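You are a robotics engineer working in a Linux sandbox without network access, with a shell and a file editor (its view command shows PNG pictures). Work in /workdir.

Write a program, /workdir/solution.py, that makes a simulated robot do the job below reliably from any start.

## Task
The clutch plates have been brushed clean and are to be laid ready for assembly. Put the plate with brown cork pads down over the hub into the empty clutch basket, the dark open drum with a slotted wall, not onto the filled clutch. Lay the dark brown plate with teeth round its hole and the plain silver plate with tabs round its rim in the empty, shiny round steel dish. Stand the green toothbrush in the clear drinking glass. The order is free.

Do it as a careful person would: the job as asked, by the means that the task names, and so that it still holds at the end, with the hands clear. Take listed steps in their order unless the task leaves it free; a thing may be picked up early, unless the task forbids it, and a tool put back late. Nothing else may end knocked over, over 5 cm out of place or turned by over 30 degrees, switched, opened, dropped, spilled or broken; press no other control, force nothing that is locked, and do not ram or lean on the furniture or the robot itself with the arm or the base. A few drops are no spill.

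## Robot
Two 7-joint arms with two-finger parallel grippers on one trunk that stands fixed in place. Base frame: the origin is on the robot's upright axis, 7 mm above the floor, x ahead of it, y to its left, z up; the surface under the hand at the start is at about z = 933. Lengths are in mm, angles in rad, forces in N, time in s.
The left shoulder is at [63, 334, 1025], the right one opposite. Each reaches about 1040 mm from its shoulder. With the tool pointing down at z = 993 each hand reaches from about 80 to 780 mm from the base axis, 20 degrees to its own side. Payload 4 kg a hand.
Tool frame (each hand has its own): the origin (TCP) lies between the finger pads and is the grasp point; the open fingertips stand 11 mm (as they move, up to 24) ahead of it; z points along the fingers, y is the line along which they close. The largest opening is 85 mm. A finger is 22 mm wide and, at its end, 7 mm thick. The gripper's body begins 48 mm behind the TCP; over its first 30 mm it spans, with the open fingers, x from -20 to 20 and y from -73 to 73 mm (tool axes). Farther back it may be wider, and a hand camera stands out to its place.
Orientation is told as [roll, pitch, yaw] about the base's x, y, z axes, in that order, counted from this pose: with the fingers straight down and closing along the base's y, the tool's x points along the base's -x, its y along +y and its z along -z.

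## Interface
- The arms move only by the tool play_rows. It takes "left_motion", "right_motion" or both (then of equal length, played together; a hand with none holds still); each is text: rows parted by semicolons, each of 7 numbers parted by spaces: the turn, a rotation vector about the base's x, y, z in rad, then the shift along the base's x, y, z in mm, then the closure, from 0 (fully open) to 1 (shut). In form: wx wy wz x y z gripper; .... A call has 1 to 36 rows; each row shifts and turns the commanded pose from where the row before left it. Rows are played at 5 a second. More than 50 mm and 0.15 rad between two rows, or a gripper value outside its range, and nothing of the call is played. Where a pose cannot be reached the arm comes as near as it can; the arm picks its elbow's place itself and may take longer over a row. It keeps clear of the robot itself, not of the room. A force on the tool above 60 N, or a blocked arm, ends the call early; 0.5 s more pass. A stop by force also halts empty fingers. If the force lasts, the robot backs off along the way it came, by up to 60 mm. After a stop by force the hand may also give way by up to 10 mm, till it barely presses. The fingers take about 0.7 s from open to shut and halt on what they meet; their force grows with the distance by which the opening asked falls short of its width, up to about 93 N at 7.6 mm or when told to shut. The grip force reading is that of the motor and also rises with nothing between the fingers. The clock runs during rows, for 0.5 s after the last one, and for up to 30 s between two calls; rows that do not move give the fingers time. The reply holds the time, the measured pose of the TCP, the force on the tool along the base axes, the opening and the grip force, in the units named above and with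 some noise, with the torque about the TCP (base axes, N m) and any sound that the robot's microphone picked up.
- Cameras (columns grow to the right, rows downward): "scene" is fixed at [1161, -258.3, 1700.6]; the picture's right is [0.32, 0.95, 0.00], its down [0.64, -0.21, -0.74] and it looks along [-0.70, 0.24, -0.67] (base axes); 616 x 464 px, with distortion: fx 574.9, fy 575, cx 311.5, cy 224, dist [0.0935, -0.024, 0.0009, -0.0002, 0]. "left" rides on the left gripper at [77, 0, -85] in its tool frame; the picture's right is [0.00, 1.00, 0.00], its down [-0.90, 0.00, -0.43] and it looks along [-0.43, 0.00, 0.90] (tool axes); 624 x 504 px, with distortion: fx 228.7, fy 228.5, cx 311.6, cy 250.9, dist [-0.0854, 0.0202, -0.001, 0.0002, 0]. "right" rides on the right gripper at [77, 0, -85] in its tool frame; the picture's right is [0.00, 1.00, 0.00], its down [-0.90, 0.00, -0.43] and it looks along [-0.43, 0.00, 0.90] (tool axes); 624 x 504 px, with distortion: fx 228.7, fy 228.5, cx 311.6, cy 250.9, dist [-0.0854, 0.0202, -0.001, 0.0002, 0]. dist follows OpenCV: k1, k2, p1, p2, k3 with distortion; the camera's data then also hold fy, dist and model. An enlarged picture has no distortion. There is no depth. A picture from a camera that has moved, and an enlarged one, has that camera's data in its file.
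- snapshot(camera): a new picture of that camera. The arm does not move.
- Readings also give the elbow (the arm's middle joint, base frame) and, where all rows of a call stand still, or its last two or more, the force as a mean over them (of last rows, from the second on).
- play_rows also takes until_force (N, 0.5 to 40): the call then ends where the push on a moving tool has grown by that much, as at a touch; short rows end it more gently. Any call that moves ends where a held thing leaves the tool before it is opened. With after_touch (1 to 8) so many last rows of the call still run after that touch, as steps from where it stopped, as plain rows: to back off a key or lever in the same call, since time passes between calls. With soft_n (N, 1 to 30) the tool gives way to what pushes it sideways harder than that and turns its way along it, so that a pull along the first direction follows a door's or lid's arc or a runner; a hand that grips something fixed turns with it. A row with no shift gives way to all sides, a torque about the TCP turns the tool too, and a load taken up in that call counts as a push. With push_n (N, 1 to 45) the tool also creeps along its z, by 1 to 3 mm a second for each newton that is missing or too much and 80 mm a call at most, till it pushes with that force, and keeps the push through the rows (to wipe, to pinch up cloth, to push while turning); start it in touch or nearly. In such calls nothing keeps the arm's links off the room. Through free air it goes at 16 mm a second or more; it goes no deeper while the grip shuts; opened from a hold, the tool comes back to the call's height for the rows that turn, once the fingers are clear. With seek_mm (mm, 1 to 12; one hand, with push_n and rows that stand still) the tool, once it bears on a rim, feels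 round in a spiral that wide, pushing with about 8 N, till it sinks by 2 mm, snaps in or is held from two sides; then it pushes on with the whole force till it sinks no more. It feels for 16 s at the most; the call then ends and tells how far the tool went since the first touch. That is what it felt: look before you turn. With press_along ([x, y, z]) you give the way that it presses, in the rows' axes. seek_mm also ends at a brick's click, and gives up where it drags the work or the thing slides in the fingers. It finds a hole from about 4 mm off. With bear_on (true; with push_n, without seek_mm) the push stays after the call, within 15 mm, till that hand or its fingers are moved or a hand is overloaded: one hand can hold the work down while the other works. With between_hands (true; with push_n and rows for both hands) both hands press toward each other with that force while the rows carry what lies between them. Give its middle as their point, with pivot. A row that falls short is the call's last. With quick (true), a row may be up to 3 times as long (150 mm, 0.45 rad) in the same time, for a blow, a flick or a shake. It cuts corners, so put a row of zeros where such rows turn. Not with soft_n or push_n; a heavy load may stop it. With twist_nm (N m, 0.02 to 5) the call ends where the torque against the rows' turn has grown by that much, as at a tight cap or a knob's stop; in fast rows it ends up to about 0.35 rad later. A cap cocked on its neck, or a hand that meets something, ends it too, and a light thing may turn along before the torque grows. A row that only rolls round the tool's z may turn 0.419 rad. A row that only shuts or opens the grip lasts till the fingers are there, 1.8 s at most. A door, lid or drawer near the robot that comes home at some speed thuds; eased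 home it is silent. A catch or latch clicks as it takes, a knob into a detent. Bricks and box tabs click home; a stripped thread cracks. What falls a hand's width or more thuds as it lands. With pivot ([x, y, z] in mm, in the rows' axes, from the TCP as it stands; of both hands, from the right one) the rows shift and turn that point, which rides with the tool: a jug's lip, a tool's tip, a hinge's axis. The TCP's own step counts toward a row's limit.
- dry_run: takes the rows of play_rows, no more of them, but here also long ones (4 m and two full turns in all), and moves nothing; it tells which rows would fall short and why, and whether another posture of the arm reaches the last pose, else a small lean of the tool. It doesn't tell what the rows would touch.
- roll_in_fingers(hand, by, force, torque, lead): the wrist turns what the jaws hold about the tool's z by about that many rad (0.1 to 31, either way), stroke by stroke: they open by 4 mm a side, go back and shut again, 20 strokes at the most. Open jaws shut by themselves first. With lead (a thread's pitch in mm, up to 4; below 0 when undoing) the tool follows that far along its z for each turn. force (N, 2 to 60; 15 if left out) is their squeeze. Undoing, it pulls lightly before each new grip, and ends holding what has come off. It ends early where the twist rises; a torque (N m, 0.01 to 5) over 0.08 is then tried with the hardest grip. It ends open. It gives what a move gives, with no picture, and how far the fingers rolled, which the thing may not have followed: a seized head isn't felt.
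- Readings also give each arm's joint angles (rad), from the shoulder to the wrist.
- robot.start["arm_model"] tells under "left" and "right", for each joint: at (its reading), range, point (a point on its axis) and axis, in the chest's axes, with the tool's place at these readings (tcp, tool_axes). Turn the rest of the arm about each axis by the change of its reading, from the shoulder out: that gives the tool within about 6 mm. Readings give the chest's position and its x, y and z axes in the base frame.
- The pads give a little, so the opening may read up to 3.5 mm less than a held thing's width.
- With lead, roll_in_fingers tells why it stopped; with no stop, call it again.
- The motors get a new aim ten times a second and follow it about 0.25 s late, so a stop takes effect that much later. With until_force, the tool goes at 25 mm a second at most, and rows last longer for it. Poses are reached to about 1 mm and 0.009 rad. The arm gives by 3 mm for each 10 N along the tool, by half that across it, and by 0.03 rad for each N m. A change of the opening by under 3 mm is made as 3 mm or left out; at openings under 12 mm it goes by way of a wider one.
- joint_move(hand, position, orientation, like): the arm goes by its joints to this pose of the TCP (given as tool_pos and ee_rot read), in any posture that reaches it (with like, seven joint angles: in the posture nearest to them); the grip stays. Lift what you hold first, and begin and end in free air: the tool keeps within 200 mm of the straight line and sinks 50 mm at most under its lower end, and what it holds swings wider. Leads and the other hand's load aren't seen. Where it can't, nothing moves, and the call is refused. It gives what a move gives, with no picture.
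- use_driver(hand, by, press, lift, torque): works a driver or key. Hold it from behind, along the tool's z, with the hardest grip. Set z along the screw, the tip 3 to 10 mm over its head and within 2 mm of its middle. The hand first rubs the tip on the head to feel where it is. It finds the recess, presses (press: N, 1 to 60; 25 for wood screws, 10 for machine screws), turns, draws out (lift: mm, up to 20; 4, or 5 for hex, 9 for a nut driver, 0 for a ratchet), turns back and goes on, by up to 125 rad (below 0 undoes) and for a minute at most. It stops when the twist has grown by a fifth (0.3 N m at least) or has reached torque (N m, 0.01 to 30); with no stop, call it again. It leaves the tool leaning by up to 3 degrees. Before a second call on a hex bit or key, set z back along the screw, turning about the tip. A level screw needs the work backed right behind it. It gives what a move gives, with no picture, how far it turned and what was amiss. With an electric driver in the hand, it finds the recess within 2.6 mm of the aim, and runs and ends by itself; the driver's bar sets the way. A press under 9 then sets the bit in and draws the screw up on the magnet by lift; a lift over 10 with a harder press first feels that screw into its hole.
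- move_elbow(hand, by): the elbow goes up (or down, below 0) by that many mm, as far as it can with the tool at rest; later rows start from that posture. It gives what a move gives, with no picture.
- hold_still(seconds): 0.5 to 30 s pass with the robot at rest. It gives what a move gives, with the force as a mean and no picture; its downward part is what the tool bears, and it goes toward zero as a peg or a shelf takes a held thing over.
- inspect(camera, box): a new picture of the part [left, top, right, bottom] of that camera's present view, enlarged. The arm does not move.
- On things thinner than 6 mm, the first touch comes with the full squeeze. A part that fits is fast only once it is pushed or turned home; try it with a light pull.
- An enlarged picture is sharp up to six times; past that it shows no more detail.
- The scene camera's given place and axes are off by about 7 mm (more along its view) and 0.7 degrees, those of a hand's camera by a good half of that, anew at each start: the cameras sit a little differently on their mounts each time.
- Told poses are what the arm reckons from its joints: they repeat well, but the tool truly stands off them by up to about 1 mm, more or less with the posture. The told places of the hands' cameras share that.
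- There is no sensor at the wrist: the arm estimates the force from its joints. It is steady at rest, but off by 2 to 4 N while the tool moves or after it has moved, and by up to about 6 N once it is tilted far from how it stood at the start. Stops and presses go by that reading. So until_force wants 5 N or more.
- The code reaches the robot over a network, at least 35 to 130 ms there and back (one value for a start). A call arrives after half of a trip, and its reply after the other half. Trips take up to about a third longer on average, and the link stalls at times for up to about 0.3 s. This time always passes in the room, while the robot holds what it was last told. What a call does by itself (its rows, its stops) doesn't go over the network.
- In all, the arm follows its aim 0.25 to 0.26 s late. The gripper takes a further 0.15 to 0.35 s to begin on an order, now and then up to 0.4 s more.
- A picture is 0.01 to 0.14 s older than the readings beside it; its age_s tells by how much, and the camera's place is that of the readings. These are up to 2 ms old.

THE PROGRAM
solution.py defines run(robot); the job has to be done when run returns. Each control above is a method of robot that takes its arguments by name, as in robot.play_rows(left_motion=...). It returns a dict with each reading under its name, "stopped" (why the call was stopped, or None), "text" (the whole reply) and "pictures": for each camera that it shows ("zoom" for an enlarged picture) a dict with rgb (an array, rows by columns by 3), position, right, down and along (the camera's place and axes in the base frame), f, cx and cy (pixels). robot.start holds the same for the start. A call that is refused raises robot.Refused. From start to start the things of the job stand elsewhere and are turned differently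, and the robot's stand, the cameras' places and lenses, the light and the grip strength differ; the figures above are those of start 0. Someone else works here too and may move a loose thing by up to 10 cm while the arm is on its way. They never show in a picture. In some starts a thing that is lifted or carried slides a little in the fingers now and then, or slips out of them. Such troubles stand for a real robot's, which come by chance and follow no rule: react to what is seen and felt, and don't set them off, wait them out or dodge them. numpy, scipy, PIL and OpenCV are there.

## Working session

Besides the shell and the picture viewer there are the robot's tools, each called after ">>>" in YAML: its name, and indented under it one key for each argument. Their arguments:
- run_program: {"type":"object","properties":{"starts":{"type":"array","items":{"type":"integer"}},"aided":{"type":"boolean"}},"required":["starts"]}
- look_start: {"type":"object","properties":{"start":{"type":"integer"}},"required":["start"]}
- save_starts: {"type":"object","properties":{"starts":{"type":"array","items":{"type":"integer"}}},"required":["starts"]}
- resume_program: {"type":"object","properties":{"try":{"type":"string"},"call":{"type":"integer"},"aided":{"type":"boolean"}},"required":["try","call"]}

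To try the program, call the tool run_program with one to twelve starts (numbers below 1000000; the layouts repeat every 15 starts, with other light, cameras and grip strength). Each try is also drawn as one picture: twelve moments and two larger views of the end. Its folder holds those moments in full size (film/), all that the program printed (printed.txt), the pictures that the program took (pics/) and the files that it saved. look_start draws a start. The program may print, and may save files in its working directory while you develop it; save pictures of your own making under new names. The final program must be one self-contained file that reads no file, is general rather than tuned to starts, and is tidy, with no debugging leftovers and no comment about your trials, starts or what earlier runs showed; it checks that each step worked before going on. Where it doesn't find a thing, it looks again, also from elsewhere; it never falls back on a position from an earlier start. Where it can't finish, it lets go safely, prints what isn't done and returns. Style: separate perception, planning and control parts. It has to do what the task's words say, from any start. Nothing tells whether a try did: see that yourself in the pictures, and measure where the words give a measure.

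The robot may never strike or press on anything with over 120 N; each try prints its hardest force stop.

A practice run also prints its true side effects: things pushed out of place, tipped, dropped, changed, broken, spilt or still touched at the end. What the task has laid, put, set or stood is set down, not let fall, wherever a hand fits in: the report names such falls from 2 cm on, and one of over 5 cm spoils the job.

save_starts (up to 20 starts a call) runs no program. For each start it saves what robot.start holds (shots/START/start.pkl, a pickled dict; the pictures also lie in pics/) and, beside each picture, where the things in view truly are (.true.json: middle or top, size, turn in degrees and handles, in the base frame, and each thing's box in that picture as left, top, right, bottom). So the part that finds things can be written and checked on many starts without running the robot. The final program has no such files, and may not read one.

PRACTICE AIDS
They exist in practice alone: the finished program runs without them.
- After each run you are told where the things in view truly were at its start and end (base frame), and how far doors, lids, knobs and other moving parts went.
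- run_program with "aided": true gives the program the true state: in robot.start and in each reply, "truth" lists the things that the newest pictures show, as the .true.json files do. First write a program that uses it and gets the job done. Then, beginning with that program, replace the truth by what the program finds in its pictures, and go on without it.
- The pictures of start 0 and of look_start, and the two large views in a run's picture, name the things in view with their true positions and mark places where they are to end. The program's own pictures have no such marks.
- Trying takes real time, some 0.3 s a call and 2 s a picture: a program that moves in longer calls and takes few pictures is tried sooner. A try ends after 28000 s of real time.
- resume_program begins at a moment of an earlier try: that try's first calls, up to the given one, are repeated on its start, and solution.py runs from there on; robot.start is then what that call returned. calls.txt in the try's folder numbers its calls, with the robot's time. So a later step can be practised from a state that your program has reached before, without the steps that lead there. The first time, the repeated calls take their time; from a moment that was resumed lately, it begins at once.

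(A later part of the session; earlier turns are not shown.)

```bash
cd /workdir; mkdir -p dev; cat > dev/mont.py <<'E'
import pickle,sys,numpy as np,cv2
def mont(ims,cols):
    h=max(i.shape[0] for i in ims);w=max(i.shape[1] for i in ims)
    rows=(len(ims)+cols-1)//cols
    M=np.zeros((rows*h,cols*w,3),np.uint8)
    for k,i in enumerate(ims):
        M[k//cols*h:k//cols*h+i.shape[0],k%cols*w:k%cols*w+i.shape[1]]=i
    return M
if __name__=='__main__':
  for n,ss in enumerate([range(0,6),range(6,12),range(12,18)]):
    ims=[]
    for s in ss:
        d=pickle.load(open(f'shots/{s}/start.pkl','rb'))
        im=d['pictures']['scene']['rgb'][:,:,::-1].copy()
        cv2.putText(im,str(s),(5,25),0,0.9,(0,255,255),2)
        ims.append(im)
    cv2.imwrite(f'dev/m{n}.png',mont(ims,3))
E
python3 dev/mont.py; python3 - <<'E'
import json
for s in range(20):
    seen={}
    for c in ['scene','left','right']:
        t=json.load(open(f'/workdir/shots/{s}/pics/000_{c}.true.json'))
        if isinstance(t,dict): t=t.get('things',t)
        for o in t:
            key=json.dumps({k:v for k,v in o.items() if k!='box'})
            seen.setdefault(key,[]).append(c[0])
    print('==',s)
    for k,v in sorted(seen.items()): print(k,''.join(v))
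E
```

```text
== 0
{"name": "clutch basket", "top": [562.0, 66.0, 936.0], "size": [99.0, 99.0], "yaw": -94.0} slr
{"name": "cork-lined clutch plate", "centre": [695.0, 202.0, 935.0], "size": [105.0, 97.0, 3.0], "yaw": 35.0, "tilt": 0, "foot_top_z": [933.0, 936.0]} slr
{"name": "empty clutch basket", "centre": [562.0, 66.0, 958.0], "size": [102.0, 103.0, 50.0], "yaw": -94.0, "tilt": 0, "foot_top_z": [933.0, 983.0]} slr
{"name": "green toothbrush", "centre": [382.0, 206.0, 940.0], "size": [189.0, 13.0, 14.0], "yaw": 118.0, "tilt": 0, "foot_top_z": [933.0, 947.0]} slr
{"name": "steel parts dish", "centre": [718.0, 15.0, 954.0], "size": [150.0, 146.0, 42.0], "yaw": -94.0, "tilt": 0, "foot_top_z": [933.0, 975.0]} slr
{"name": "tabbed clutch plate", "centre": [515.0, 242.0, 984.0], "size": [112.0, 104.0, 2.0], "yaw": -94.0, "tilt": 0, "foot_top_z": [983.0, 985.0]} slr
{"name": "toothed clutch plate", "centre": [477.0, -128.0, 979.0], "size": [100.0, 100.0, 2.0], "yaw": -94.0, "tilt": 0, "foot_top_z": [978.0, 980.0]} slr
{"name": "tumbler", "centre": [475.0, -292.0, 979.0], "size": [80.0, 78.0, 92.0], "yaw": 57.0, "tilt": 0, "foot_top_z": [933.0, 1025.0]} slr
{"name": "wood offcut", "centre": [477.0, -128.0, 955.0], "size": [160.0, 90.0, 45.0], "yaw": -4.0, "tilt": 0, "foot_top_z": [933.0, 978.0]} slr
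{"name": "wood offcut", "centre": [545.0, 248.0, 958.0], "size": [130.0, 130.0, 50.0], "yaw": -94.0, "tilt": 0, "foot_top_z": [933.0, 983.0]} slr
== 1
{"name": "clutch basket", "top": [580.0, 99.0, 945.0], "size": [99.0, 99.0], "yaw": -89.0} slr
{"name": "cork-lined clutch plate", "centre": [704.0, 329.0, 944.0], "size": [105.0, 97.0, 3.0], "yaw": 168.0, "tilt": 0, "foot_top_z": [942.0, 946.0]} slr
{"name": "empty clutch basket", "centre": [580.0, 99.0, 967.0], "size": [103.0, 104.0, 50.0], "yaw": -89.0, "tilt": 0, "foot_top_z": [942.0, 992.0]} slr
{"name": "green toothbrush", "centre": [357.0, 147.0, 950.0], "size": [189.0, 13.0, 14.0], "yaw": -115.0, "tilt": 0, "foot_top_z": [942.0, 957.0]} slr
{"name": "steel parts dish", "centre": [741.0, 62.0, 963.0], "size": [150.0, 146.0, 42.0], "yaw": -89.0, "tilt": 0, "foot_top_z": [942.0, 984.0]} slr
{"name": "tabbed clutch plate", "centre": [517.0, 269.0, 993.0], "size": [112.0, 104.0, 2.0], "yaw": -89.0, "tilt": 0, "foot_top_z": [992.0, 994.0]} slr
{"name": "toothed clutch plate", "centre": [514.0, -103.0, 988.0], "size": [100.0, 100.0, 2.0], "yaw": -89.0, "tilt": 0, "foot_top_z": [987.0, 989.0]} slr
{"name": "tumbler", "centre": [453.0, -457.0, 988.0], "size": [80.0, 78.0, 92.0], "yaw": -118.0, "tilt": 0, "foot_top_z": [942.0, 1034.0]} slr
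{"name": "wood offcut", "centre": [514.0, -103.0, 965.0], "size": [160.0, 90.0, 45.0], "yaw": 1.0, "tilt": 0, "foot_top_z": [942.0, 987.0]} slr
== 2
{"name": "clutch basket", "top": [707.0, 42.0, 945.0], "size": [105.0, 105.0], "yaw": -92.0} slr
{"name": "cork-lined clutch plate", "centre": [821.0, 205.0, 944.0], "size": [111.0, 103.0, 4.0], "yaw": -98.0, "tilt": 0, "foot_top_z": [942.0, 946.0]} slr
{"name": "green toothbrush", "centre": [582.0, 163.0, 950.0], "size": [189.0, 13.0, 14.0], "yaw": -91.0, "tilt": 0, "foot_top_z": [942.0, 957.0]} slr
{"name": "steel parts dish", "centre": [865.0, -3.0, 963.0], "size": [150.0, 146.0, 42.0], "yaw": -92.0, "tilt": 0, "foot_top_z": [942.0, 984.0]} slr
{"name": "tabbed clutch plate", "centre": [651.0, 214.0, 993.0], "size": [112.0, 104.0, 2.0], "yaw": -92.0, "tilt": 0, "foot_top_z": [992.0, 994.0]} slr
{"name": "toothed clutch plate", "centre": [631.0, -157.0, 988.0], "size": [100.0, 100.0, 2.0], "yaw": -92.0, "tilt": 0, "foot_top_z": [987.0, 989.0]} slr
{"name": "tumbler", "centre": [477.0, -359.0, 988.0], "size": [80.0, 78.0, 92.0], "yaw": 82.0, "tilt": 0, "foot_top_z": [942.0, 1034.0]} slr
{"name": "wood offcut", "centre": [631.0, -157.0, 965.0], "size": [160.0, 90.0, 45.0], "yaw": -2.0, "tilt": 0, "foot_top_z": [942.0, 987.0]} slr
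== 3
{"name": "clutch basket", "top": [545.0, 104.0, 936.0], "size": [104.0, 104.0], "yaw": -90.0} slr
{"name": "cork-lined clutch plate", "centre": [674.0, 333.0, 935.0], "size": [110.0, 102.0, 4.0], "yaw": -158.0, "tilt": 0, "foot_top_z": [933.0, 937.0]} slr
{"name": "empty clutch basket", "centre": [545.0, 104.0, 959.0], "size": [107.0, 108.0, 52.0], "yaw": -90.0, "tilt": 0, "foot_top_z": [933.0, 985.0]} slr
{"name": "green toothbrush", "centre": [332.0, 159.0, 940.0], "size": [189.0, 13.0, 14.0], "yaw": -101.0, "tilt": 0, "foot_top_z": [933.0, 948.0]} slr
{"name": "steel parts dish", "centre": [704.0, 62.0, 954.0], "size": [150.0, 146.0, 42.0], "yaw": -90.0, "tilt": 0, "foot_top_z": [933.0, 975.0]} slr
{"name": "tabbed clutch plate", "centre": [486.0, 276.0, 984.0], "size": [112.0, 104.0, 2.0], "yaw": -90.0, "tilt": 0, "foot_top_z": [983.0, 985.0]} slr
{"name": "toothed clutch plate", "centre": [473.0, -96.0, 979.0], "size": [100.0, 100.0, 2.0], "yaw": -90.0, "tilt": 0, "foot_top_z": [978.0, 980.0]} slr
{"name": "tumbler", "centre": [343.0, -286.0, 979.0], "size": [80.0, 78.0, 92.0], "yaw": 171.0, "tilt": 0, "foot_top_z": [933.0, 1025.0]} slr
{"name": "wood offcut", "centre": [473.0, -96.0, 956.0], "size": [160.0, 90.0, 45.0], "yaw": 0.0, "tilt": 0, "foot_top_z": [933.0, 978.0]} slr
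== 4
{"name": "clutch basket", "top": [574.0, 170.0, 938.0], "size": [100.0, 100.0], "yaw": -87.0} slr
{"name": "cork-lined clutch plate", "centre": [691.0, 406.0, 937.0], "size": [106.0, 98.0, 3.0], "yaw": -99.0, "tilt": 0, "foot_top_z": [935.0, 939.0]} slr
{"name": "empty clutch basket", "centre": [574.0, 170.0, 961.0], "size": [103.0, 104.0, 50.0], "yaw": -87.0, "tilt": 0, "foot_top_z": [936.0, 986.0]} slr
{"name": "green toothbrush", "centre": [342.0, 70.0, 943.0], "size": [189.0, 13.0, 14.0], "yaw": 105.0, "tilt": 0, "foot_top_z": [935.0, 950.0]} slr
{"name": "hardwood board", "centre": [772.0, -67.0, 941.0], "size": [212.0, 251.0, 11.0], "yaw": -87.0, "tilt": 0, "foot_top_z": [936.0, 947.0]} slr
{"name": "red rag", "centre": [793.0, -36.0, 952.0], "corners": [[914.0, -108.0, 945.0], [876.0, 13.0, 953.0], [674.0, 24.0, 951.0], [737.0, -133.0, 948.0]], "top_z": 963.0, "own_corners": [[656.0, -7.0, 948.0], [737.0, -133.0, 948.0], [914.0, -108.0, 945.0], [803.0, 63.0, 943.0]], "lies_open": 0.54} slr
{"name": "steel parts dish", "centre": [736.0, 139.0, 956.0], "size": [150.0, 146.0, 42.0], "yaw": -87.0, "tilt": 0, "foot_top_z": [935.0, 977.0]} slr
{"name": "tabbed clutch plate", "centre": [505.0, 338.0, 986.0], "size": [112.0, 104.0, 2.0], "yaw": -87.0, "tilt": 0, "foot_top_z": [985.0, 987.0]} slr
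{"name": "toothed clutch plate", "centre": [515.0, -33.0, 981.0], "size": [100.0, 100.0, 2.0], "yaw": -87.0, "tilt": 0, "foot_top_z": [980.0, 982.0]} slr
{"name": "tumbler", "centre": [516.0, -210.0, 981.0], "size": [80.0, 78.0, 92.0], "yaw": -164.0, "tilt": 0, "foot_top_z": [935.0, 1027.0]} slr
{"name": "wood offcut", "centre": [515.0, -33.0, 958.0], "size": [160.0, 90.0, 45.0], "yaw": 3.0, "tilt": 0, "foot_top_z": [935.0, 980.0]} slr
== 5
{"name": "clutch basket", "top": [518.0, 54.0, 950.0], "size": [100.0, 100.0], "yaw": -96.0} slr
{"name": "cork-lined clutch plate", "centre": [735.0, 219.0, 949.0], "size": [107.0, 98.0, 3.0], "yaw": 22.0, "tilt": 0, "foot_top_z": [948.0, 951.0]} slr
{"name": "empty clutch basket", "centre": [518.0, 54.0, 973.0], "size": [104.0, 105.0, 50.0], "yaw": -96.0, "tilt": 0, "foot_top_z": [948.0, 998.0]} slr
{"name": "green toothbrush", "centre": [324.0, 85.0, 955.0], "size": [189.0, 13.0, 14.0], "yaw": -77.0, "tilt": 0, "foot_top_z": [948.0, 962.0]} slr
{"name": "hardwood board", "centre": [674.0, -214.0, 954.0], "size": [211.0, 261.0, 12.0], "yaw": -96.0, "tilt": 0, "foot_top_z": [948.0, 959.0]} slr
{"name": "red rag", "centre": [700.0, -187.0, 965.0], "corners": [[807.0, -278.0, 959.0], [789.0, -152.0, 966.0], [592.0, -108.0, 964.0], [628.0, -272.0, 961.0]], "top_z": 976.0, "own_corners": [[569.0, -135.0, 961.0], [628.0, -272.0, 961.0], [807.0, -278.0, 959.0], [726.0, -91.0, 955.0]], "lies_open": 0.54} slr
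{"name": "steel parts dish", "centre": [673.0, -4.0, 969.0], "size": [150.0, 146.0, 42.0], "yaw": -96.0, "tilt": 0, "foot_top_z": [948.0, 990.0]} slr
{"name": "tabbed clutch plate", "centre": [478.0, 231.0, 998.0], "size": [112.0, 104.0, 2.0], "yaw": -96.0, "tilt": 0, "foot_top_z": [998.0, 999.0]} slr
{"name": "toothed clutch plate", "centre": [426.0, -137.0, 993.0], "size": [100.0, 100.0, 2.0], "yaw": -96.0, "tilt": 0, "foot_top_z": [993.0, 994.0]} slr
{"name": "tumbler", "centre": [332.0, -348.0, 994.0], "size": [80.0, 78.0, 92.0], "yaw": 134.0, "tilt": 0, "foot_top_z": [948.0, 1040.0]} slr
{"name": "wood offcut", "centre": [426.0, -137.0, 970.0], "size": [160.0, 90.0, 45.0], "yaw": -6.0, "tilt": 0, "foot_top_z": [948.0, 993.0]} slr
{"name": "wood offcut", "centre": [508.0, 236.0, 973.0], "size": [130.0, 130.0, 50.0], "yaw": -96.0, "tilt": 0, "foot_top_z": [948.0, 998.0]} slr
== 6
{"name": "clutch basket", "top": [495.0, 167.0, 944.0], "size": [98.0, 98.0], "yaw": -88.0} slr
{"name": "cork-lined clutch plate", "centre": [830.0, 246.0, 943.0], "size": [105.0, 97.0, 3.0], "yaw": 6.0, "tilt": 0, "foot_top_z": [941.0, 944.0]} slr
{"name": "empty clutch basket", "centre": [495.0, 167.0, 966.0], "size": [102.0, 103.0, 49.0], "yaw": -88.0, "tilt": 0, "foot_top_z": [941.0, 990.0]} slr
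{"name": "green toothbrush", "centre": [300.0, 337.0, 948.0], "size": [189.0, 13.0, 14.0], "yaw": -91.0, "tilt": 0, "foot_top_z": [941.0, 956.0]} slr
{"name": "hardwood board", "centre": [688.0, -75.0, 947.0], "size": [226.0, 259.0, 11.0], "yaw": -88.0, "tilt": 0, "foot_top_z": [941.0, 952.0]} slr
{"name": "red rag", "centre": [710.0, -44.0, 958.0], "corners": [[830.0, -118.0, 952.0], [794.0, 3.0, 958.0], [592.0, 19.0, 957.0], [652.0, -139.0, 954.0]], "top_z": 969.0, "own_corners": [[573.0, -11.0, 953.0], [652.0, -139.0, 954.0], [830.0, -118.0, 952.0], [721.0, 55.0, 953.0]], "lies_open": 0.54} slr
{"name": "steel parts dish", "centre": [656.0, 133.0, 962.0], "size": [150.0, 146.0, 42.0], "yaw": -88.0, "tilt": 0, "foot_top_z": [941.0, 983.0]} slr
{"name": "tabbed clutch plate", "centre": [429.0, 336.0, 992.0], "size": [112.0, 104.0, 2.0], "yaw": -88.0, "tilt": 0, "foot_top_z": [991.0, 993.0]} slr
{"name": "toothed clutch plate", "centre": [432.0, -35.0, 987.0], "size": [100.0, 100.0, 2.0], "yaw": -88.0, "tilt": 0, "foot_top_z": [986.0, 988.0]} slr
{"name": "tumbler", "centre": [441.0, -204.0, 987.0], "size": [80.0, 78.0, 92.0], "yaw": -60.0, "tilt": 0, "foot_top_z": [941.0, 1033.0]} slr
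{"name": "wood offcut", "centre": [432.0, -35.0, 964.0], "size": [160.0, 90.0, 45.0], "yaw": 2.0, "tilt": 0, "foot_top_z": [941.0, 986.0]} slr
{"name": "wood offcut", "centre": [459.0, 346.0, 966.0], "size": [130.0, 130.0, 50.0], "yaw": -88.0, "tilt": 0, "foot_top_z": [941.0, 991.0]} slr
== 7
{"name": "clutch basket", "top": [585.0, 76.0, 940.0], "size": [98.0, 98.0], "yaw": -93.0} slr
{"name": "cork-lined clutch plate", "centre": [818.0, 183.0, 938.0], "size": [104.0, 97.0, 3.0], "yaw": 161.0, "tilt": 0, "foot_top_z": [937.0, 940.0]} slr
{"name": "empty clutch basket", "centre": [585.0, 76.0, 961.0], "size": [102.0, 103.0, 49.0], "yaw": -93.0, "tilt": 0, "foot_top_z": [937.0, 986.0]} slr
{"name": "green toothbrush", "centre": [418.0, 118.0, 944.0], "size": [189.0, 13.0, 14.0], "yaw": 89.0, "tilt": 0, "foot_top_z": [937.0, 951.0]} slr
{"name": "steel parts dish", "centre": [743.0, 28.0, 958.0], "size": [150.0, 146.0, 42.0], "yaw": -93.0, "tilt": 0, "foot_top_z": [937.0, 979.0]} slr
{"name": "tabbed clutch plate", "centre": [534.0, 250.0, 988.0], "size": [112.0, 104.0, 2.0], "yaw": -93.0, "tilt": 0, "foot_top_z": [987.0, 988.0]} slr
{"name": "toothed clutch plate", "centre": [505.0, -121.0, 983.0], "size": [100.0, 100.0, 2.0], "yaw": -93.0, "tilt": 0, "foot_top_z": [982.0, 983.0]} slr
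{"name": "tumbler", "centre": [362.0, -338.0, 983.0], "size": [80.0, 78.0, 92.0], "yaw": 90.0, "tilt": 0, "foot_top_z": [937.0, 1029.0]} slr
{"name": "wood offcut", "centre": [505.0, -121.0, 959.0], "size": [160.0, 90.0, 45.0], "yaw": -3.0, "tilt": 0, "foot_top_z": [937.0, 982.0]} slr
{"name": "wood offcut", "centre": [565.0, 257.0, 962.0], "size": [130.0, 130.0, 50.0], "yaw": -93.0, "tilt": 0, "foot_top_z": [937.0, 987.0]} slr
== 8
{"name": "clutch basket", "top": [549.0, 148.0, 941.0], "size": [103.0, 103.0], "yaw": -88.0} slr
{"name": "cork-lined clutch plate", "centre": [764.0, 306.0, 939.0], "size": [109.0, 101.0, 3.0], "yaw": -127.0, "tilt": 0, "foot_top_z": [938.0, 941.0]} slr
{"name": "empty clutch basket", "centre": [549.0, 148.0, 963.0], "size": [106.0, 107.0, 51.0], "yaw": -88.0, "tilt": 0, "foot_top_z": [938.0, 989.0]} slr
{"name": "green toothbrush", "centre": [416.0, 104.0, 945.0], "size": [189.0, 13.0, 14.0], "yaw": 123.0, "tilt": 0, "foot_top_z": [938.0, 952.0]} slr
{"name": "steel parts dish", "centre": [710.0, 114.0, 959.0], "size": [150.0, 146.0, 42.0], "yaw": -88.0, "tilt": 0, "foot_top_z": [938.0, 980.0]} slr
{"name": "tabbed clutch plate", "centre": [483.0, 317.0, 988.0], "size": [112.0, 104.0, 2.0], "yaw": -88.0, "tilt": 0, "foot_top_z": [988.0, 989.0]} slr
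{"name": "toothed clutch plate", "centre": [486.0, -55.0, 983.0], "size": [100.0, 100.0, 2.0], "yaw": -88.0, "tilt": 0, "foot_top_z": [983.0, 984.0]} slr
{"name": "tumbler", "centre": [460.0, -360.0, 984.0], "size": [80.0, 78.0, 92.0], "yaw": -53.0, "tilt": 0, "foot_top_z": [938.0, 1030.0]} slr
{"name": "wood offcut", "centre": [486.0, -55.0, 960.0], "size": [160.0, 90.0, 45.0], "yaw": 2.0, "tilt": 0, "foot_top_z": [938.0, 983.0]} slr
== 9
{"name": "clutch basket", "top": [532.0, 65.0, 942.0], "size": [102.0, 102.0], "yaw": -89.0} slr
{"name": "cork-lined clutch plate", "centre": [665.0, 225.0, 941.0], "size": [109.0, 100.0, 3.0], "yaw": 157.0, "tilt": 0, "foot_top_z": [939.0, 943.0]} slr
{"name": "empty clutch basket", "centre": [532.0, 65.0, 965.0], "size": [106.0, 107.0, 51.0], "yaw": -89.0, "tilt": 0, "foot_top_z": [939.0, 990.0]} slr
{"name": "green toothbrush", "centre": [304.0, -36.0, 946.0], "size": [189.0, 13.0, 14.0], "yaw": -77.0, "tilt": 0, "foot_top_z": [939.0, 954.0]} slr
{"name": "steel parts dish", "centre": [693.0, 26.0, 960.0], "size": [150.0, 146.0, 42.0], "yaw": -89.0, "tilt": 0, "foot_top_z": [939.0, 981.0]} slr
{"name": "tabbed clutch plate", "centre": [471.0, 236.0, 990.0], "size": [112.0, 104.0, 2.0], "yaw": -89.0, "tilt": 0, "foot_top_z": [989.0, 991.0]} slr
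{"name": "toothed clutch plate", "centre": [464.0, -136.0, 985.0], "size": [100.0, 100.0, 2.0], "yaw": -89.0, "tilt": 0, "foot_top_z": [984.0, 986.0]} slr
{"name": "tumbler", "centre": [383.0, -430.0, 985.0], "size": [80.0, 78.0, 92.0], "yaw": -41.0, "tilt": 0, "foot_top_z": [939.0, 1031.0]} slr
{"name": "wood offcut", "centre": [464.0, -136.0, 962.0], "size": [160.0, 90.0, 45.0], "yaw": 1.0, "tilt": 0, "foot_top_z": [939.0, 984.0]} slr
{"name": "wood offcut", "centre": [501.0, 245.0, 964.0], "size": [130.0, 130.0, 50.0], "yaw": -89.0, "tilt": 0, "foot_top_z": [939.0, 989.0]} slr
== 10
{"name": "clutch basket", "top": [569.0, 64.0, 945.0], "size": [100.0, 100.0], "yaw": -95.0} slr
{"name": "cork-lined clutch plate", "centre": [762.0, 183.0, 944.0], "size": [106.0, 98.0, 3.0], "yaw": -64.0, "tilt": 0, "foot_top_z": [942.0, 946.0]} slr
{"name": "empty clutch basket", "centre": [569.0, 64.0, 967.0], "size": [104.0, 104.0, 50.0], "yaw": -95.0, "tilt": 0, "foot_top_z": [942.0, 992.0]} slr
{"name": "green toothbrush", "centre": [419.0, 172.0, 949.0], "size": [189.0, 13.0, 14.0], "yaw": 63.0, "tilt": 0, "foot_top_z": [942.0, 957.0]} slr
{"name": "steel parts dish", "centre": [726.0, 11.0, 963.0], "size": [150.0, 146.0, 42.0], "yaw": -95.0, "tilt": 0, "foot_top_z": [942.0, 984.0]} slr
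{"name": "tabbed clutch plate", "centre": [523.0, 239.0, 993.0], "size": [112.0, 104.0, 2.0], "yaw": -95.0, "tilt": 0, "foot_top_z": [992.0, 994.0]} slr
{"name": "toothed clutch plate", "centre": [484.0, -130.0, 988.0], "size": [100.0, 100.0, 2.0], "yaw": -95.0, "tilt": 0, "foot_top_z": [987.0, 989.0]} slr
{"name": "tumbler", "centre": [498.0, -383.0, 988.0], "size": [80.0, 78.0, 92.0], "yaw": 148.0, "tilt": 0, "foot_top_z": [942.0, 1034.0]} slr
{"name": "wood offcut", "centre": [484.0, -130.0, 965.0], "size": [160.0, 90.0, 45.0], "yaw": -5.0, "tilt": 0, "foot_top_z": [942.0, 987.0]} slr
== 11
{"name": "clutch basket", "top": [569.0, 36.0, 950.0], "size": [99.0, 99.0], "yaw": -89.0} slr
{"name": "cork-lined clutch plate", "centre": [811.0, 222.0, 949.0], "size": [106.0, 98.0, 3.0], "yaw": -134.0, "tilt": 0, "foot_top_z": [947.0, 951.0]} slr
{"name": "empty clutch basket", "centre": [569.0, 36.0, 972.0], "size": [103.0, 104.0, 50.0], "yaw": -89.0, "tilt": 0, "foot_top_z": [947.0, 997.0]} slr
{"name": "green toothbrush", "centre": [365.0, 152.0, 955.0], "size": [189.0, 13.0, 14.0], "yaw": 34.0, "tilt": 0, "foot_top_z": [947.0, 962.0]} slr
{"name": "steel parts dish", "centre": [730.0, 0.0, 968.0], "size": [150.0, 146.0, 42.0], "yaw": -89.0, "tilt": 0, "foot_top_z": [947.0, 989.0]} slr
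{"name": "tabbed clutch plate", "centre": [505.0, 206.0, 998.0], "size": [112.0, 104.0, 2.0], "yaw": -89.0, "tilt": 0, "foot_top_z": [997.0, 999.0]} slr
{"name": "toothed clutch plate", "centre": [503.0, -165.0, 993.0], "size": [100.0, 100.0, 2.0], "yaw": -89.0, "tilt": 0, "foot_top_z": [992.0, 994.0]} slr
{"name": "tumbler", "centre": [352.0, -325.0, 993.0], "size": [80.0, 78.0, 92.0], "yaw": 98.0, "tilt": 0, "foot_top_z": [947.0, 1039.0]} slr
{"name": "wood offcut", "centre": [503.0, -165.0, 970.0], "size": [160.0, 90.0, 45.0], "yaw": 1.0, "tilt": 0, "foot_top_z": [947.0, 992.0]} slr
{"name": "wood offcut", "centre": [535.0, 216.0, 972.0], "size": [130.0, 130.0, 50.0], "yaw": -89.0, "tilt": 0, "foot_top_z": [947.0, 997.0]} slr
== 12
{"name": "clutch basket", "top": [556.0, 157.0, 941.0], "size": [102.0, 102.0], "yaw": -88.0} slr
{"name": "cork-lined clutch plate", "centre": [750.0, 336.0, 940.0], "size": [108.0, 100.0, 3.0], "yaw": 64.0, "tilt": 0, "foot_top_z": [938.0, 941.0]} slr
{"name": "empty clutch basket", "centre": [556.0, 157.0, 964.0], "size": [106.0, 107.0, 51.0], "yaw": -88.0, "tilt": 0, "foot_top_z": [938.0, 989.0]} slr
{"name": "green toothbrush", "centre": [370.0, -85.0, 945.0], "size": [189.0, 13.0, 14.0], "yaw": -88.0, "tilt": 0, "foot_top_z": [938.0, 952.0]} slr
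{"name": "steel parts dish", "centre": [717.0, 123.0, 959.0], "size": [150.0, 146.0, 42.0], "yaw": -88.0, "tilt": 0, "foot_top_z": [938.0, 980.0]} slr
{"name": "tabbed clutch plate", "centre": [490.0, 326.0, 989.0], "size": [112.0, 104.0, 2.0], "yaw": -88.0, "tilt": 0, "foot_top_z": [988.0, 990.0]} slr
{"name": "toothed clutch plate", "centre": [493.0, -45.0, 984.0], "size": [100.0, 100.0, 2.0], "yaw": -88.0, "tilt": 0, "foot_top_z": [983.0, 985.0]} slr
{"name": "tumbler", "centre": [438.0, -258.0, 984.0], "size": [80.0, 78.0, 92.0], "yaw": -166.0, "tilt": 0, "foot_top_z": [938.0, 1030.0]} slr
{"name": "wood offcut", "centre": [493.0, -45.0, 960.0], "size": [160.0, 90.0, 45.0], "yaw": 2.0, "tilt": 0, "foot_top_z": [938.0, 983.0]} slr
== 13
{"name": "clutch basket", "top": [535.0, 121.0, 939.0], "size": [104.0, 104.0], "yaw": -87.0} slr
{"name": "cork-lined clutch plate", "centre": [741.0, 270.0, 938.0], "size": [111.0, 102.0, 4.0], "yaw": 135.0, "tilt": 0, "foot_top_z": [936.0, 940.0]} slr
{"name": "empty clutch basket", "centre": [535.0, 121.0, 962.0], "size": [108.0, 109.0, 52.0], "yaw": -87.0, "tilt": 0, "foot_top_z": [936.0, 989.0]} slr
{"name": "green toothbrush", "centre": [355.0, 227.0, 944.0], "size": [189.0, 13.0, 14.0], "yaw": -100.0, "tilt": 0, "foot_top_z": [936.0, 951.0]} slr
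{"name": "steel parts dish", "centre": [696.0, 88.0, 957.0], "size": [150.0, 146.0, 42.0], "yaw": -87.0, "tilt": 0, "foot_top_z": [936.0, 978.0]} slr
{"name": "tabbed clutch plate", "centre": [467.0, 289.0, 987.0], "size": [112.0, 104.0, 2.0], "yaw": -87.0, "tilt": 0, "foot_top_z": [986.0, 988.0]} slr
{"name": "toothed clutch plate", "centre": [474.0, -82.0, 982.0], "size": [100.0, 100.0, 2.0], "yaw": -87.0, "tilt": 0, "foot_top_z": [981.0, 983.0]} slr
{"name": "tumbler", "centre": [514.0, -385.0, 982.0], "size": [80.0, 78.0, 92.0], "yaw": 88.0, "tilt": 0, "foot_top_z": [936.0, 1028.0]} slr
{"name": "wood offcut", "centre": [474.0, -82.0, 959.0], "size": [160.0, 90.0, 45.0], "yaw": 3.0, "tilt": 0, "foot_top_z": [936.0, 981.0]} slr
{"name": "wood offcut", "centre": [497.0, 299.0, 961.0], "size": [130.0, 130.0, 50.0], "yaw": -87.0, "tilt": 0, "foot_top_z": [936.0, 986.0]} slr
== 14
{"name": "clutch basket", "top": [588.0, 115.0, 944.0], "size": [103.0, 103.0], "yaw": -85.0} slr
{"name": "cork-lined clutch plate", "centre": [783.0, 331.0, 943.0], "size": [110.0, 101.0, 4.0], "yaw": -158.0, "tilt": 0, "foot_top_z": [941.0, 945.0]} slr
{"name": "empty clutch basket", "centre": [588.0, 115.0, 967.0], "size": [107.0, 108.0, 52.0], "yaw": -85.0, "tilt": 0, "foot_top_z": [941.0, 993.0]} slr
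{"name": "green toothbrush", "centre": [411.0, 141.0, 948.0], "size": [189.0, 13.0, 14.0], "yaw": 100.0, "tilt": 0, "foot_top_z": [941.0, 955.0]} slr
{"name": "steel parts dish", "centre": [751.0, 89.0, 962.0], "size": [150.0, 146.0, 42.0], "yaw": -85.0, "tilt": 0, "foot_top_z": [941.0, 983.0]} slr
{"name": "tabbed clutch plate", "centre": [513.0, 280.0, 992.0], "size": [112.0, 104.0, 2.0], "yaw": -85.0, "tilt": 0, "foot_top_z": [991.0, 993.0]} slr
{"name": "toothed clutch plate", "centre": [536.0, -91.0, 987.0], "size": [100.0, 100.0, 2.0], "yaw": -85.0, "tilt": 0, "foot_top_z": [986.0, 988.0]} slr
{"name": "tumbler", "centre": [548.0, -326.0, 987.0], "size": [80.0, 78.0, 92.0], "yaw": -41.0, "tilt": 0, "foot_top_z": [941.0, 1033.0]} slr
{"name": "wood offcut", "centre": [536.0, -91.0, 963.0], "size": [160.0, 90.0, 45.0], "yaw": 5.0, "tilt": 0, "foot_top_z": [941.0, 986.0]} slr
{"name": "wood offcut", "centre": [543.0, 291.0, 966.0], "size": [130.0, 130.0, 50.0], "yaw": -85.0, "tilt": 0, "foot_top_z": [941.0, 991.0]} slr
== 15
{"name": "clutch basket", "top": [562.0, 66.0, 936.0], "size": [99.0, 99.0], "yaw": -94.0} slr
{"name": "cork-lined clutch plate", "centre": [695.0, 202.0, 935.0], "size": [105.0, 97.0, 3.0], "yaw": 35.0, "tilt": 0, "foot_top_z": [933.0, 936.0]} slr
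{"name": "empty clutch basket", "centre": [562.0, 66.0, 958.0], "size": [102.0, 103.0, 50.0], "yaw": -94.0, "tilt": 0, "foot_top_z": [933.0, 983.0]} slr
{"name": "green toothbrush", "centre": [382.0, 206.0, 940.0], "size": [189.0, 13.0, 14.0], "yaw": 118.0, "tilt": 0, "foot_top_z": [933.0, 947.0]} slr
{"name": "steel parts dish", "centre": [718.0, 15.0, 954.0], "size": [150.0, 146.0, 42.0], "yaw": -94.0, "tilt": 0, "foot_top_z": [933.0, 975.0]} slr
{"name": "tabbed clutch plate", "centre": [515.0, 242.0, 984.0], "size": [112.0, 104.0, 2.0], "yaw": -94.0, "tilt": 0, "foot_top_z": [983.0, 985.0]} slr
{"name": "toothed clutch plate", "centre": [477.0, -128.0, 979.0], "size": [100.0, 100.0, 2.0], "yaw": -94.0, "tilt": 0, "foot_top_z": [978.0, 980.0]} slr
{"name": "tumbler", "centre": [475.0, -292.0, 979.0], "size": [80.0, 78.0, 92.0], "yaw": 57.0, "tilt": 0, "foot_top_z": [933.0, 1025.0]} slr
{"name": "wood offcut", "centre": [477.0, -128.0, 955.0], "size": [160.0, 90.0, 45.0], "yaw": -4.0, "tilt": 0, "foot_top_z": [933.0, 978.0]} slr
== 16
{"name": "clutch basket", "top": [580.0, 99.0, 945.0], "size": [99.0, 99.0], "yaw": -89.0} slr
{"name": "cork-lined clutch plate", "centre": [704.0, 329.0, 944.0], "size": [105.0, 97.0, 3.0], "yaw": 168.0, "tilt": 0, "foot_top_z": [942.0, 946.0]} slr
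{"name": "empty clutch basket", "centre": [580.0, 99.0, 967.0], "size": [103.0, 104.0, 50.0], "yaw": -89.0, "tilt": 0, "foot_top_z": [942.0, 992.0]} slr
{"name": "green toothbrush", "centre": [357.0, 147.0, 950.0], "size": [189.0, 13.0, 14.0], "yaw": -115.0, "tilt": 0, "foot_top_z": [942.0, 957.0]} slr
{"name": "steel parts dish", "centre": [741.0, 62.0, 963.0], "size": [150.0, 146.0, 42.0], "yaw": -89.0, "tilt": 0, "foot_top_z": [942.0, 984.0]} slr
{"name": "tabbed clutch plate", "centre": [517.0, 269.0, 993.0], "size": [112.0, 104.0, 2.0], "yaw": -89.0, "tilt": 0, "foot_top_z": [992.0, 994.0]} slr
{"name": "toothed clutch plate", "centre": [514.0, -103.0, 988.0], "size": [100.0, 100.0, 2.0], "yaw": -89.0, "tilt": 0, "foot_top_z": [987.0, 989.0]} slr
{"name": "tumbler", "centre": [453.0, -457.0, 988.0], "size": [80.0, 78.0, 92.0], "yaw": -118.0, "tilt": 0, "foot_top_z": [942.0, 1034.0]} slr
{"name": "wood offcut", "centre": [514.0, -103.0, 965.0], "size": [160.0, 90.0, 45.0], "yaw": 1.0, "tilt": 0, "foot_top_z": [942.0, 987.0]} slr
== 17
{"name": "clutch basket", "top": [707.0, 42.0, 945.0], "size": [105.0, 105.0], "yaw": -92.0} slr
{"name": "cork-lined clutch plate", "centre": [821.0, 206.0, 944.0], "size": [111.0, 103.0, 4.0], "yaw": -98.0, "tilt": 0, "foot_top_z": [942.0, 946.0]} slr
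{"name": "green toothbrush", "centre": [582.0, 164.0, 950.0], "size": [189.0, 13.0, 14.0], "yaw": -91.0, "tilt": 0, "foot_top_z": [942.0, 957.0]} slr
{"name": "steel parts dish", "centre": [865.0, -3.0, 963.0], "size": [150.0, 146.0, 42.0], "yaw": -92.0, "tilt": 0, "foot_top_z": [942.0, 984.0]} slr
{"name": "tabbed clutch plate", "centre": [651.0, 214.0, 993.0], "size": [112.0, 104.0, 2.0], "yaw": -92.0, "tilt": 0, "foot_top_z": [992.0, 994.0]} slr
{"name": "toothed clutch plate", "centre": [631.0, -156.0, 988.0], "size": [100.0, 100.0, 2.0], "yaw": -92.0, "tilt": 0, "foot_top_z": [987.0, 989.0]} slr
{"name": "tumbler", "centre": [478.0, -359.0, 988.0], "size": [80.0, 78.0, 92.0], "yaw": 82.0, "tilt": 0, "foot_top_z": [942.0, 1034.0]} slr
{"name": "wood offcut", "centre": [631.0, -156.0, 965.0], "size": [160.0, 90.0, 45.0], "yaw": -2.0, "tilt": 0, "foot_top_z": [942.0, 987.0]} slr
{"name": "wood offcut", "centre": [681.0, 222.0, 967.0], "size": [130.0, 130.0, 50.0], "yaw": -92.0, "tilt": 0, "foot_top_z": [942.0, 992.0]} slr
== 18
{"name": "clutch basket", "top": [545.0, 104.0, 936.0], "size": [104.0, 104.0], "yaw": -90.0} slr
{"name": "cork-lined clutch plate", "centre": [674.0, 333.0, 935.0], "size": [110.0, 102.0, 4.0], "yaw": -158.0, "tilt": 0, "foot_top_z": [933.0, 937.0]} slr
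{"name": "empty clutch basket", "centre": [545.0, 104.0, 959.0], "size": [107.0, 108.0, 52.0], "yaw": -90.0, "tilt": 0, "foot_top_z": [933.0, 985.0]} slr
{"name": "green toothbrush", "centre": [332.0, 159.0, 940.0], "size": [189.0, 13.0, 14.0], "yaw": -101.0, "tilt": 0, "foot_top_z": [933.0, 948.0]} slr
{"name": "steel parts dish", "centre": [704.0, 63.0, 954.0], "size": [150.0, 146.0, 42.0], "yaw": -90.0, "tilt": 0, "foot_top_z": [933.0, 975.0]} slr
{"name": "tabbed clutch plate", "centre": [486.0, 276.0, 984.0], "size": [112.0, 104.0, 2.0], "yaw": -90.0, "tilt": 0, "foot_top_z": [983.0, 985.0]} slr
{"name": "toothed clutch plate", "centre": [473.0, -95.0, 979.0], "size": [100.0, 100.0, 2.0], "yaw": -90.0, "tilt": 0, "foot_top_z": [978.0, 980.0]} slr
{"name": "tumbler", "centre": [344.0, -286.0, 979.0], "size": [80.0, 78.0, 92.0], "yaw": 171.0, "tilt": 0, "foot_top_z": [933.0, 1025.0]} slr
{"name": "wood offcut", "centre": [473.0, -95.0, 956.0], "size": [160.0, 90.0, 45.0], "yaw": 0.0, "tilt": 0, "foot_top_z": [933.0, 978.0]} slr
== 19
{"name": "clutch basket", "top": [574.0, 170.0, 938.0], "size": [100.0, 100.0], "yaw": -87.0} slr
{"name": "cork-lined clutch plate", "centre": [691.0, 406.0, 937.0], "size": [106.0, 98.0, 3.0], "yaw": -99.0, "tilt": 0, "foot_top_z": [935.0, 939.0]} slr
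{"name": "empty clutch basket", "centre": [574.0, 170.0, 961.0], "size": [103.0, 104.0, 50.0], "yaw": -87.0, "tilt": 0, "foot_top_z": [936.0, 986.0]} slr
{"name": "green toothbrush", "centre": [342.0, 70.0, 943.0], "size": [189.0, 13.0, 14.0], "yaw": 105.0, "tilt": 0, "foot_top_z": [935.0, 950.0]} slr
{"name": "steel parts dish", "centre": [736.0, 139.0, 956.0], "size": [150.0, 146.0, 42.0], "yaw": -87.0, "tilt": 0, "foot_top_z": [935.0, 977.0]} slr
{"name": "tabbed clutch plate", "centre": [505.0, 338.0, 986.0], "size": [112.0, 104.0, 2.0], "yaw": -87.0, "tilt": 0, "foot_top_z": [985.0, 987.0]} slr
{"name": "toothed clutch plate", "centre": [515.0, -33.0, 981.0], "size": [100.0, 100.0, 2.0], "yaw": -87.0, "tilt": 0, "foot_top_z": [980.0, 982.0]} slr
{"name": "tumbler", "centre": [516.0, -210.0, 981.0], "size": [80.0, 78.0, 92.0], "yaw": -164.0, "tilt": 0, "foot_top_z": [935.0, 1027.0]} slr
{"name": "wood offcut", "centre": [515.0, -33.0, 958.0], "size": [160.0, 90.0, 45.0], "yaw": 3.0, "tilt": 0, "foot_top_z": [935.0, 980.0]} slr
```

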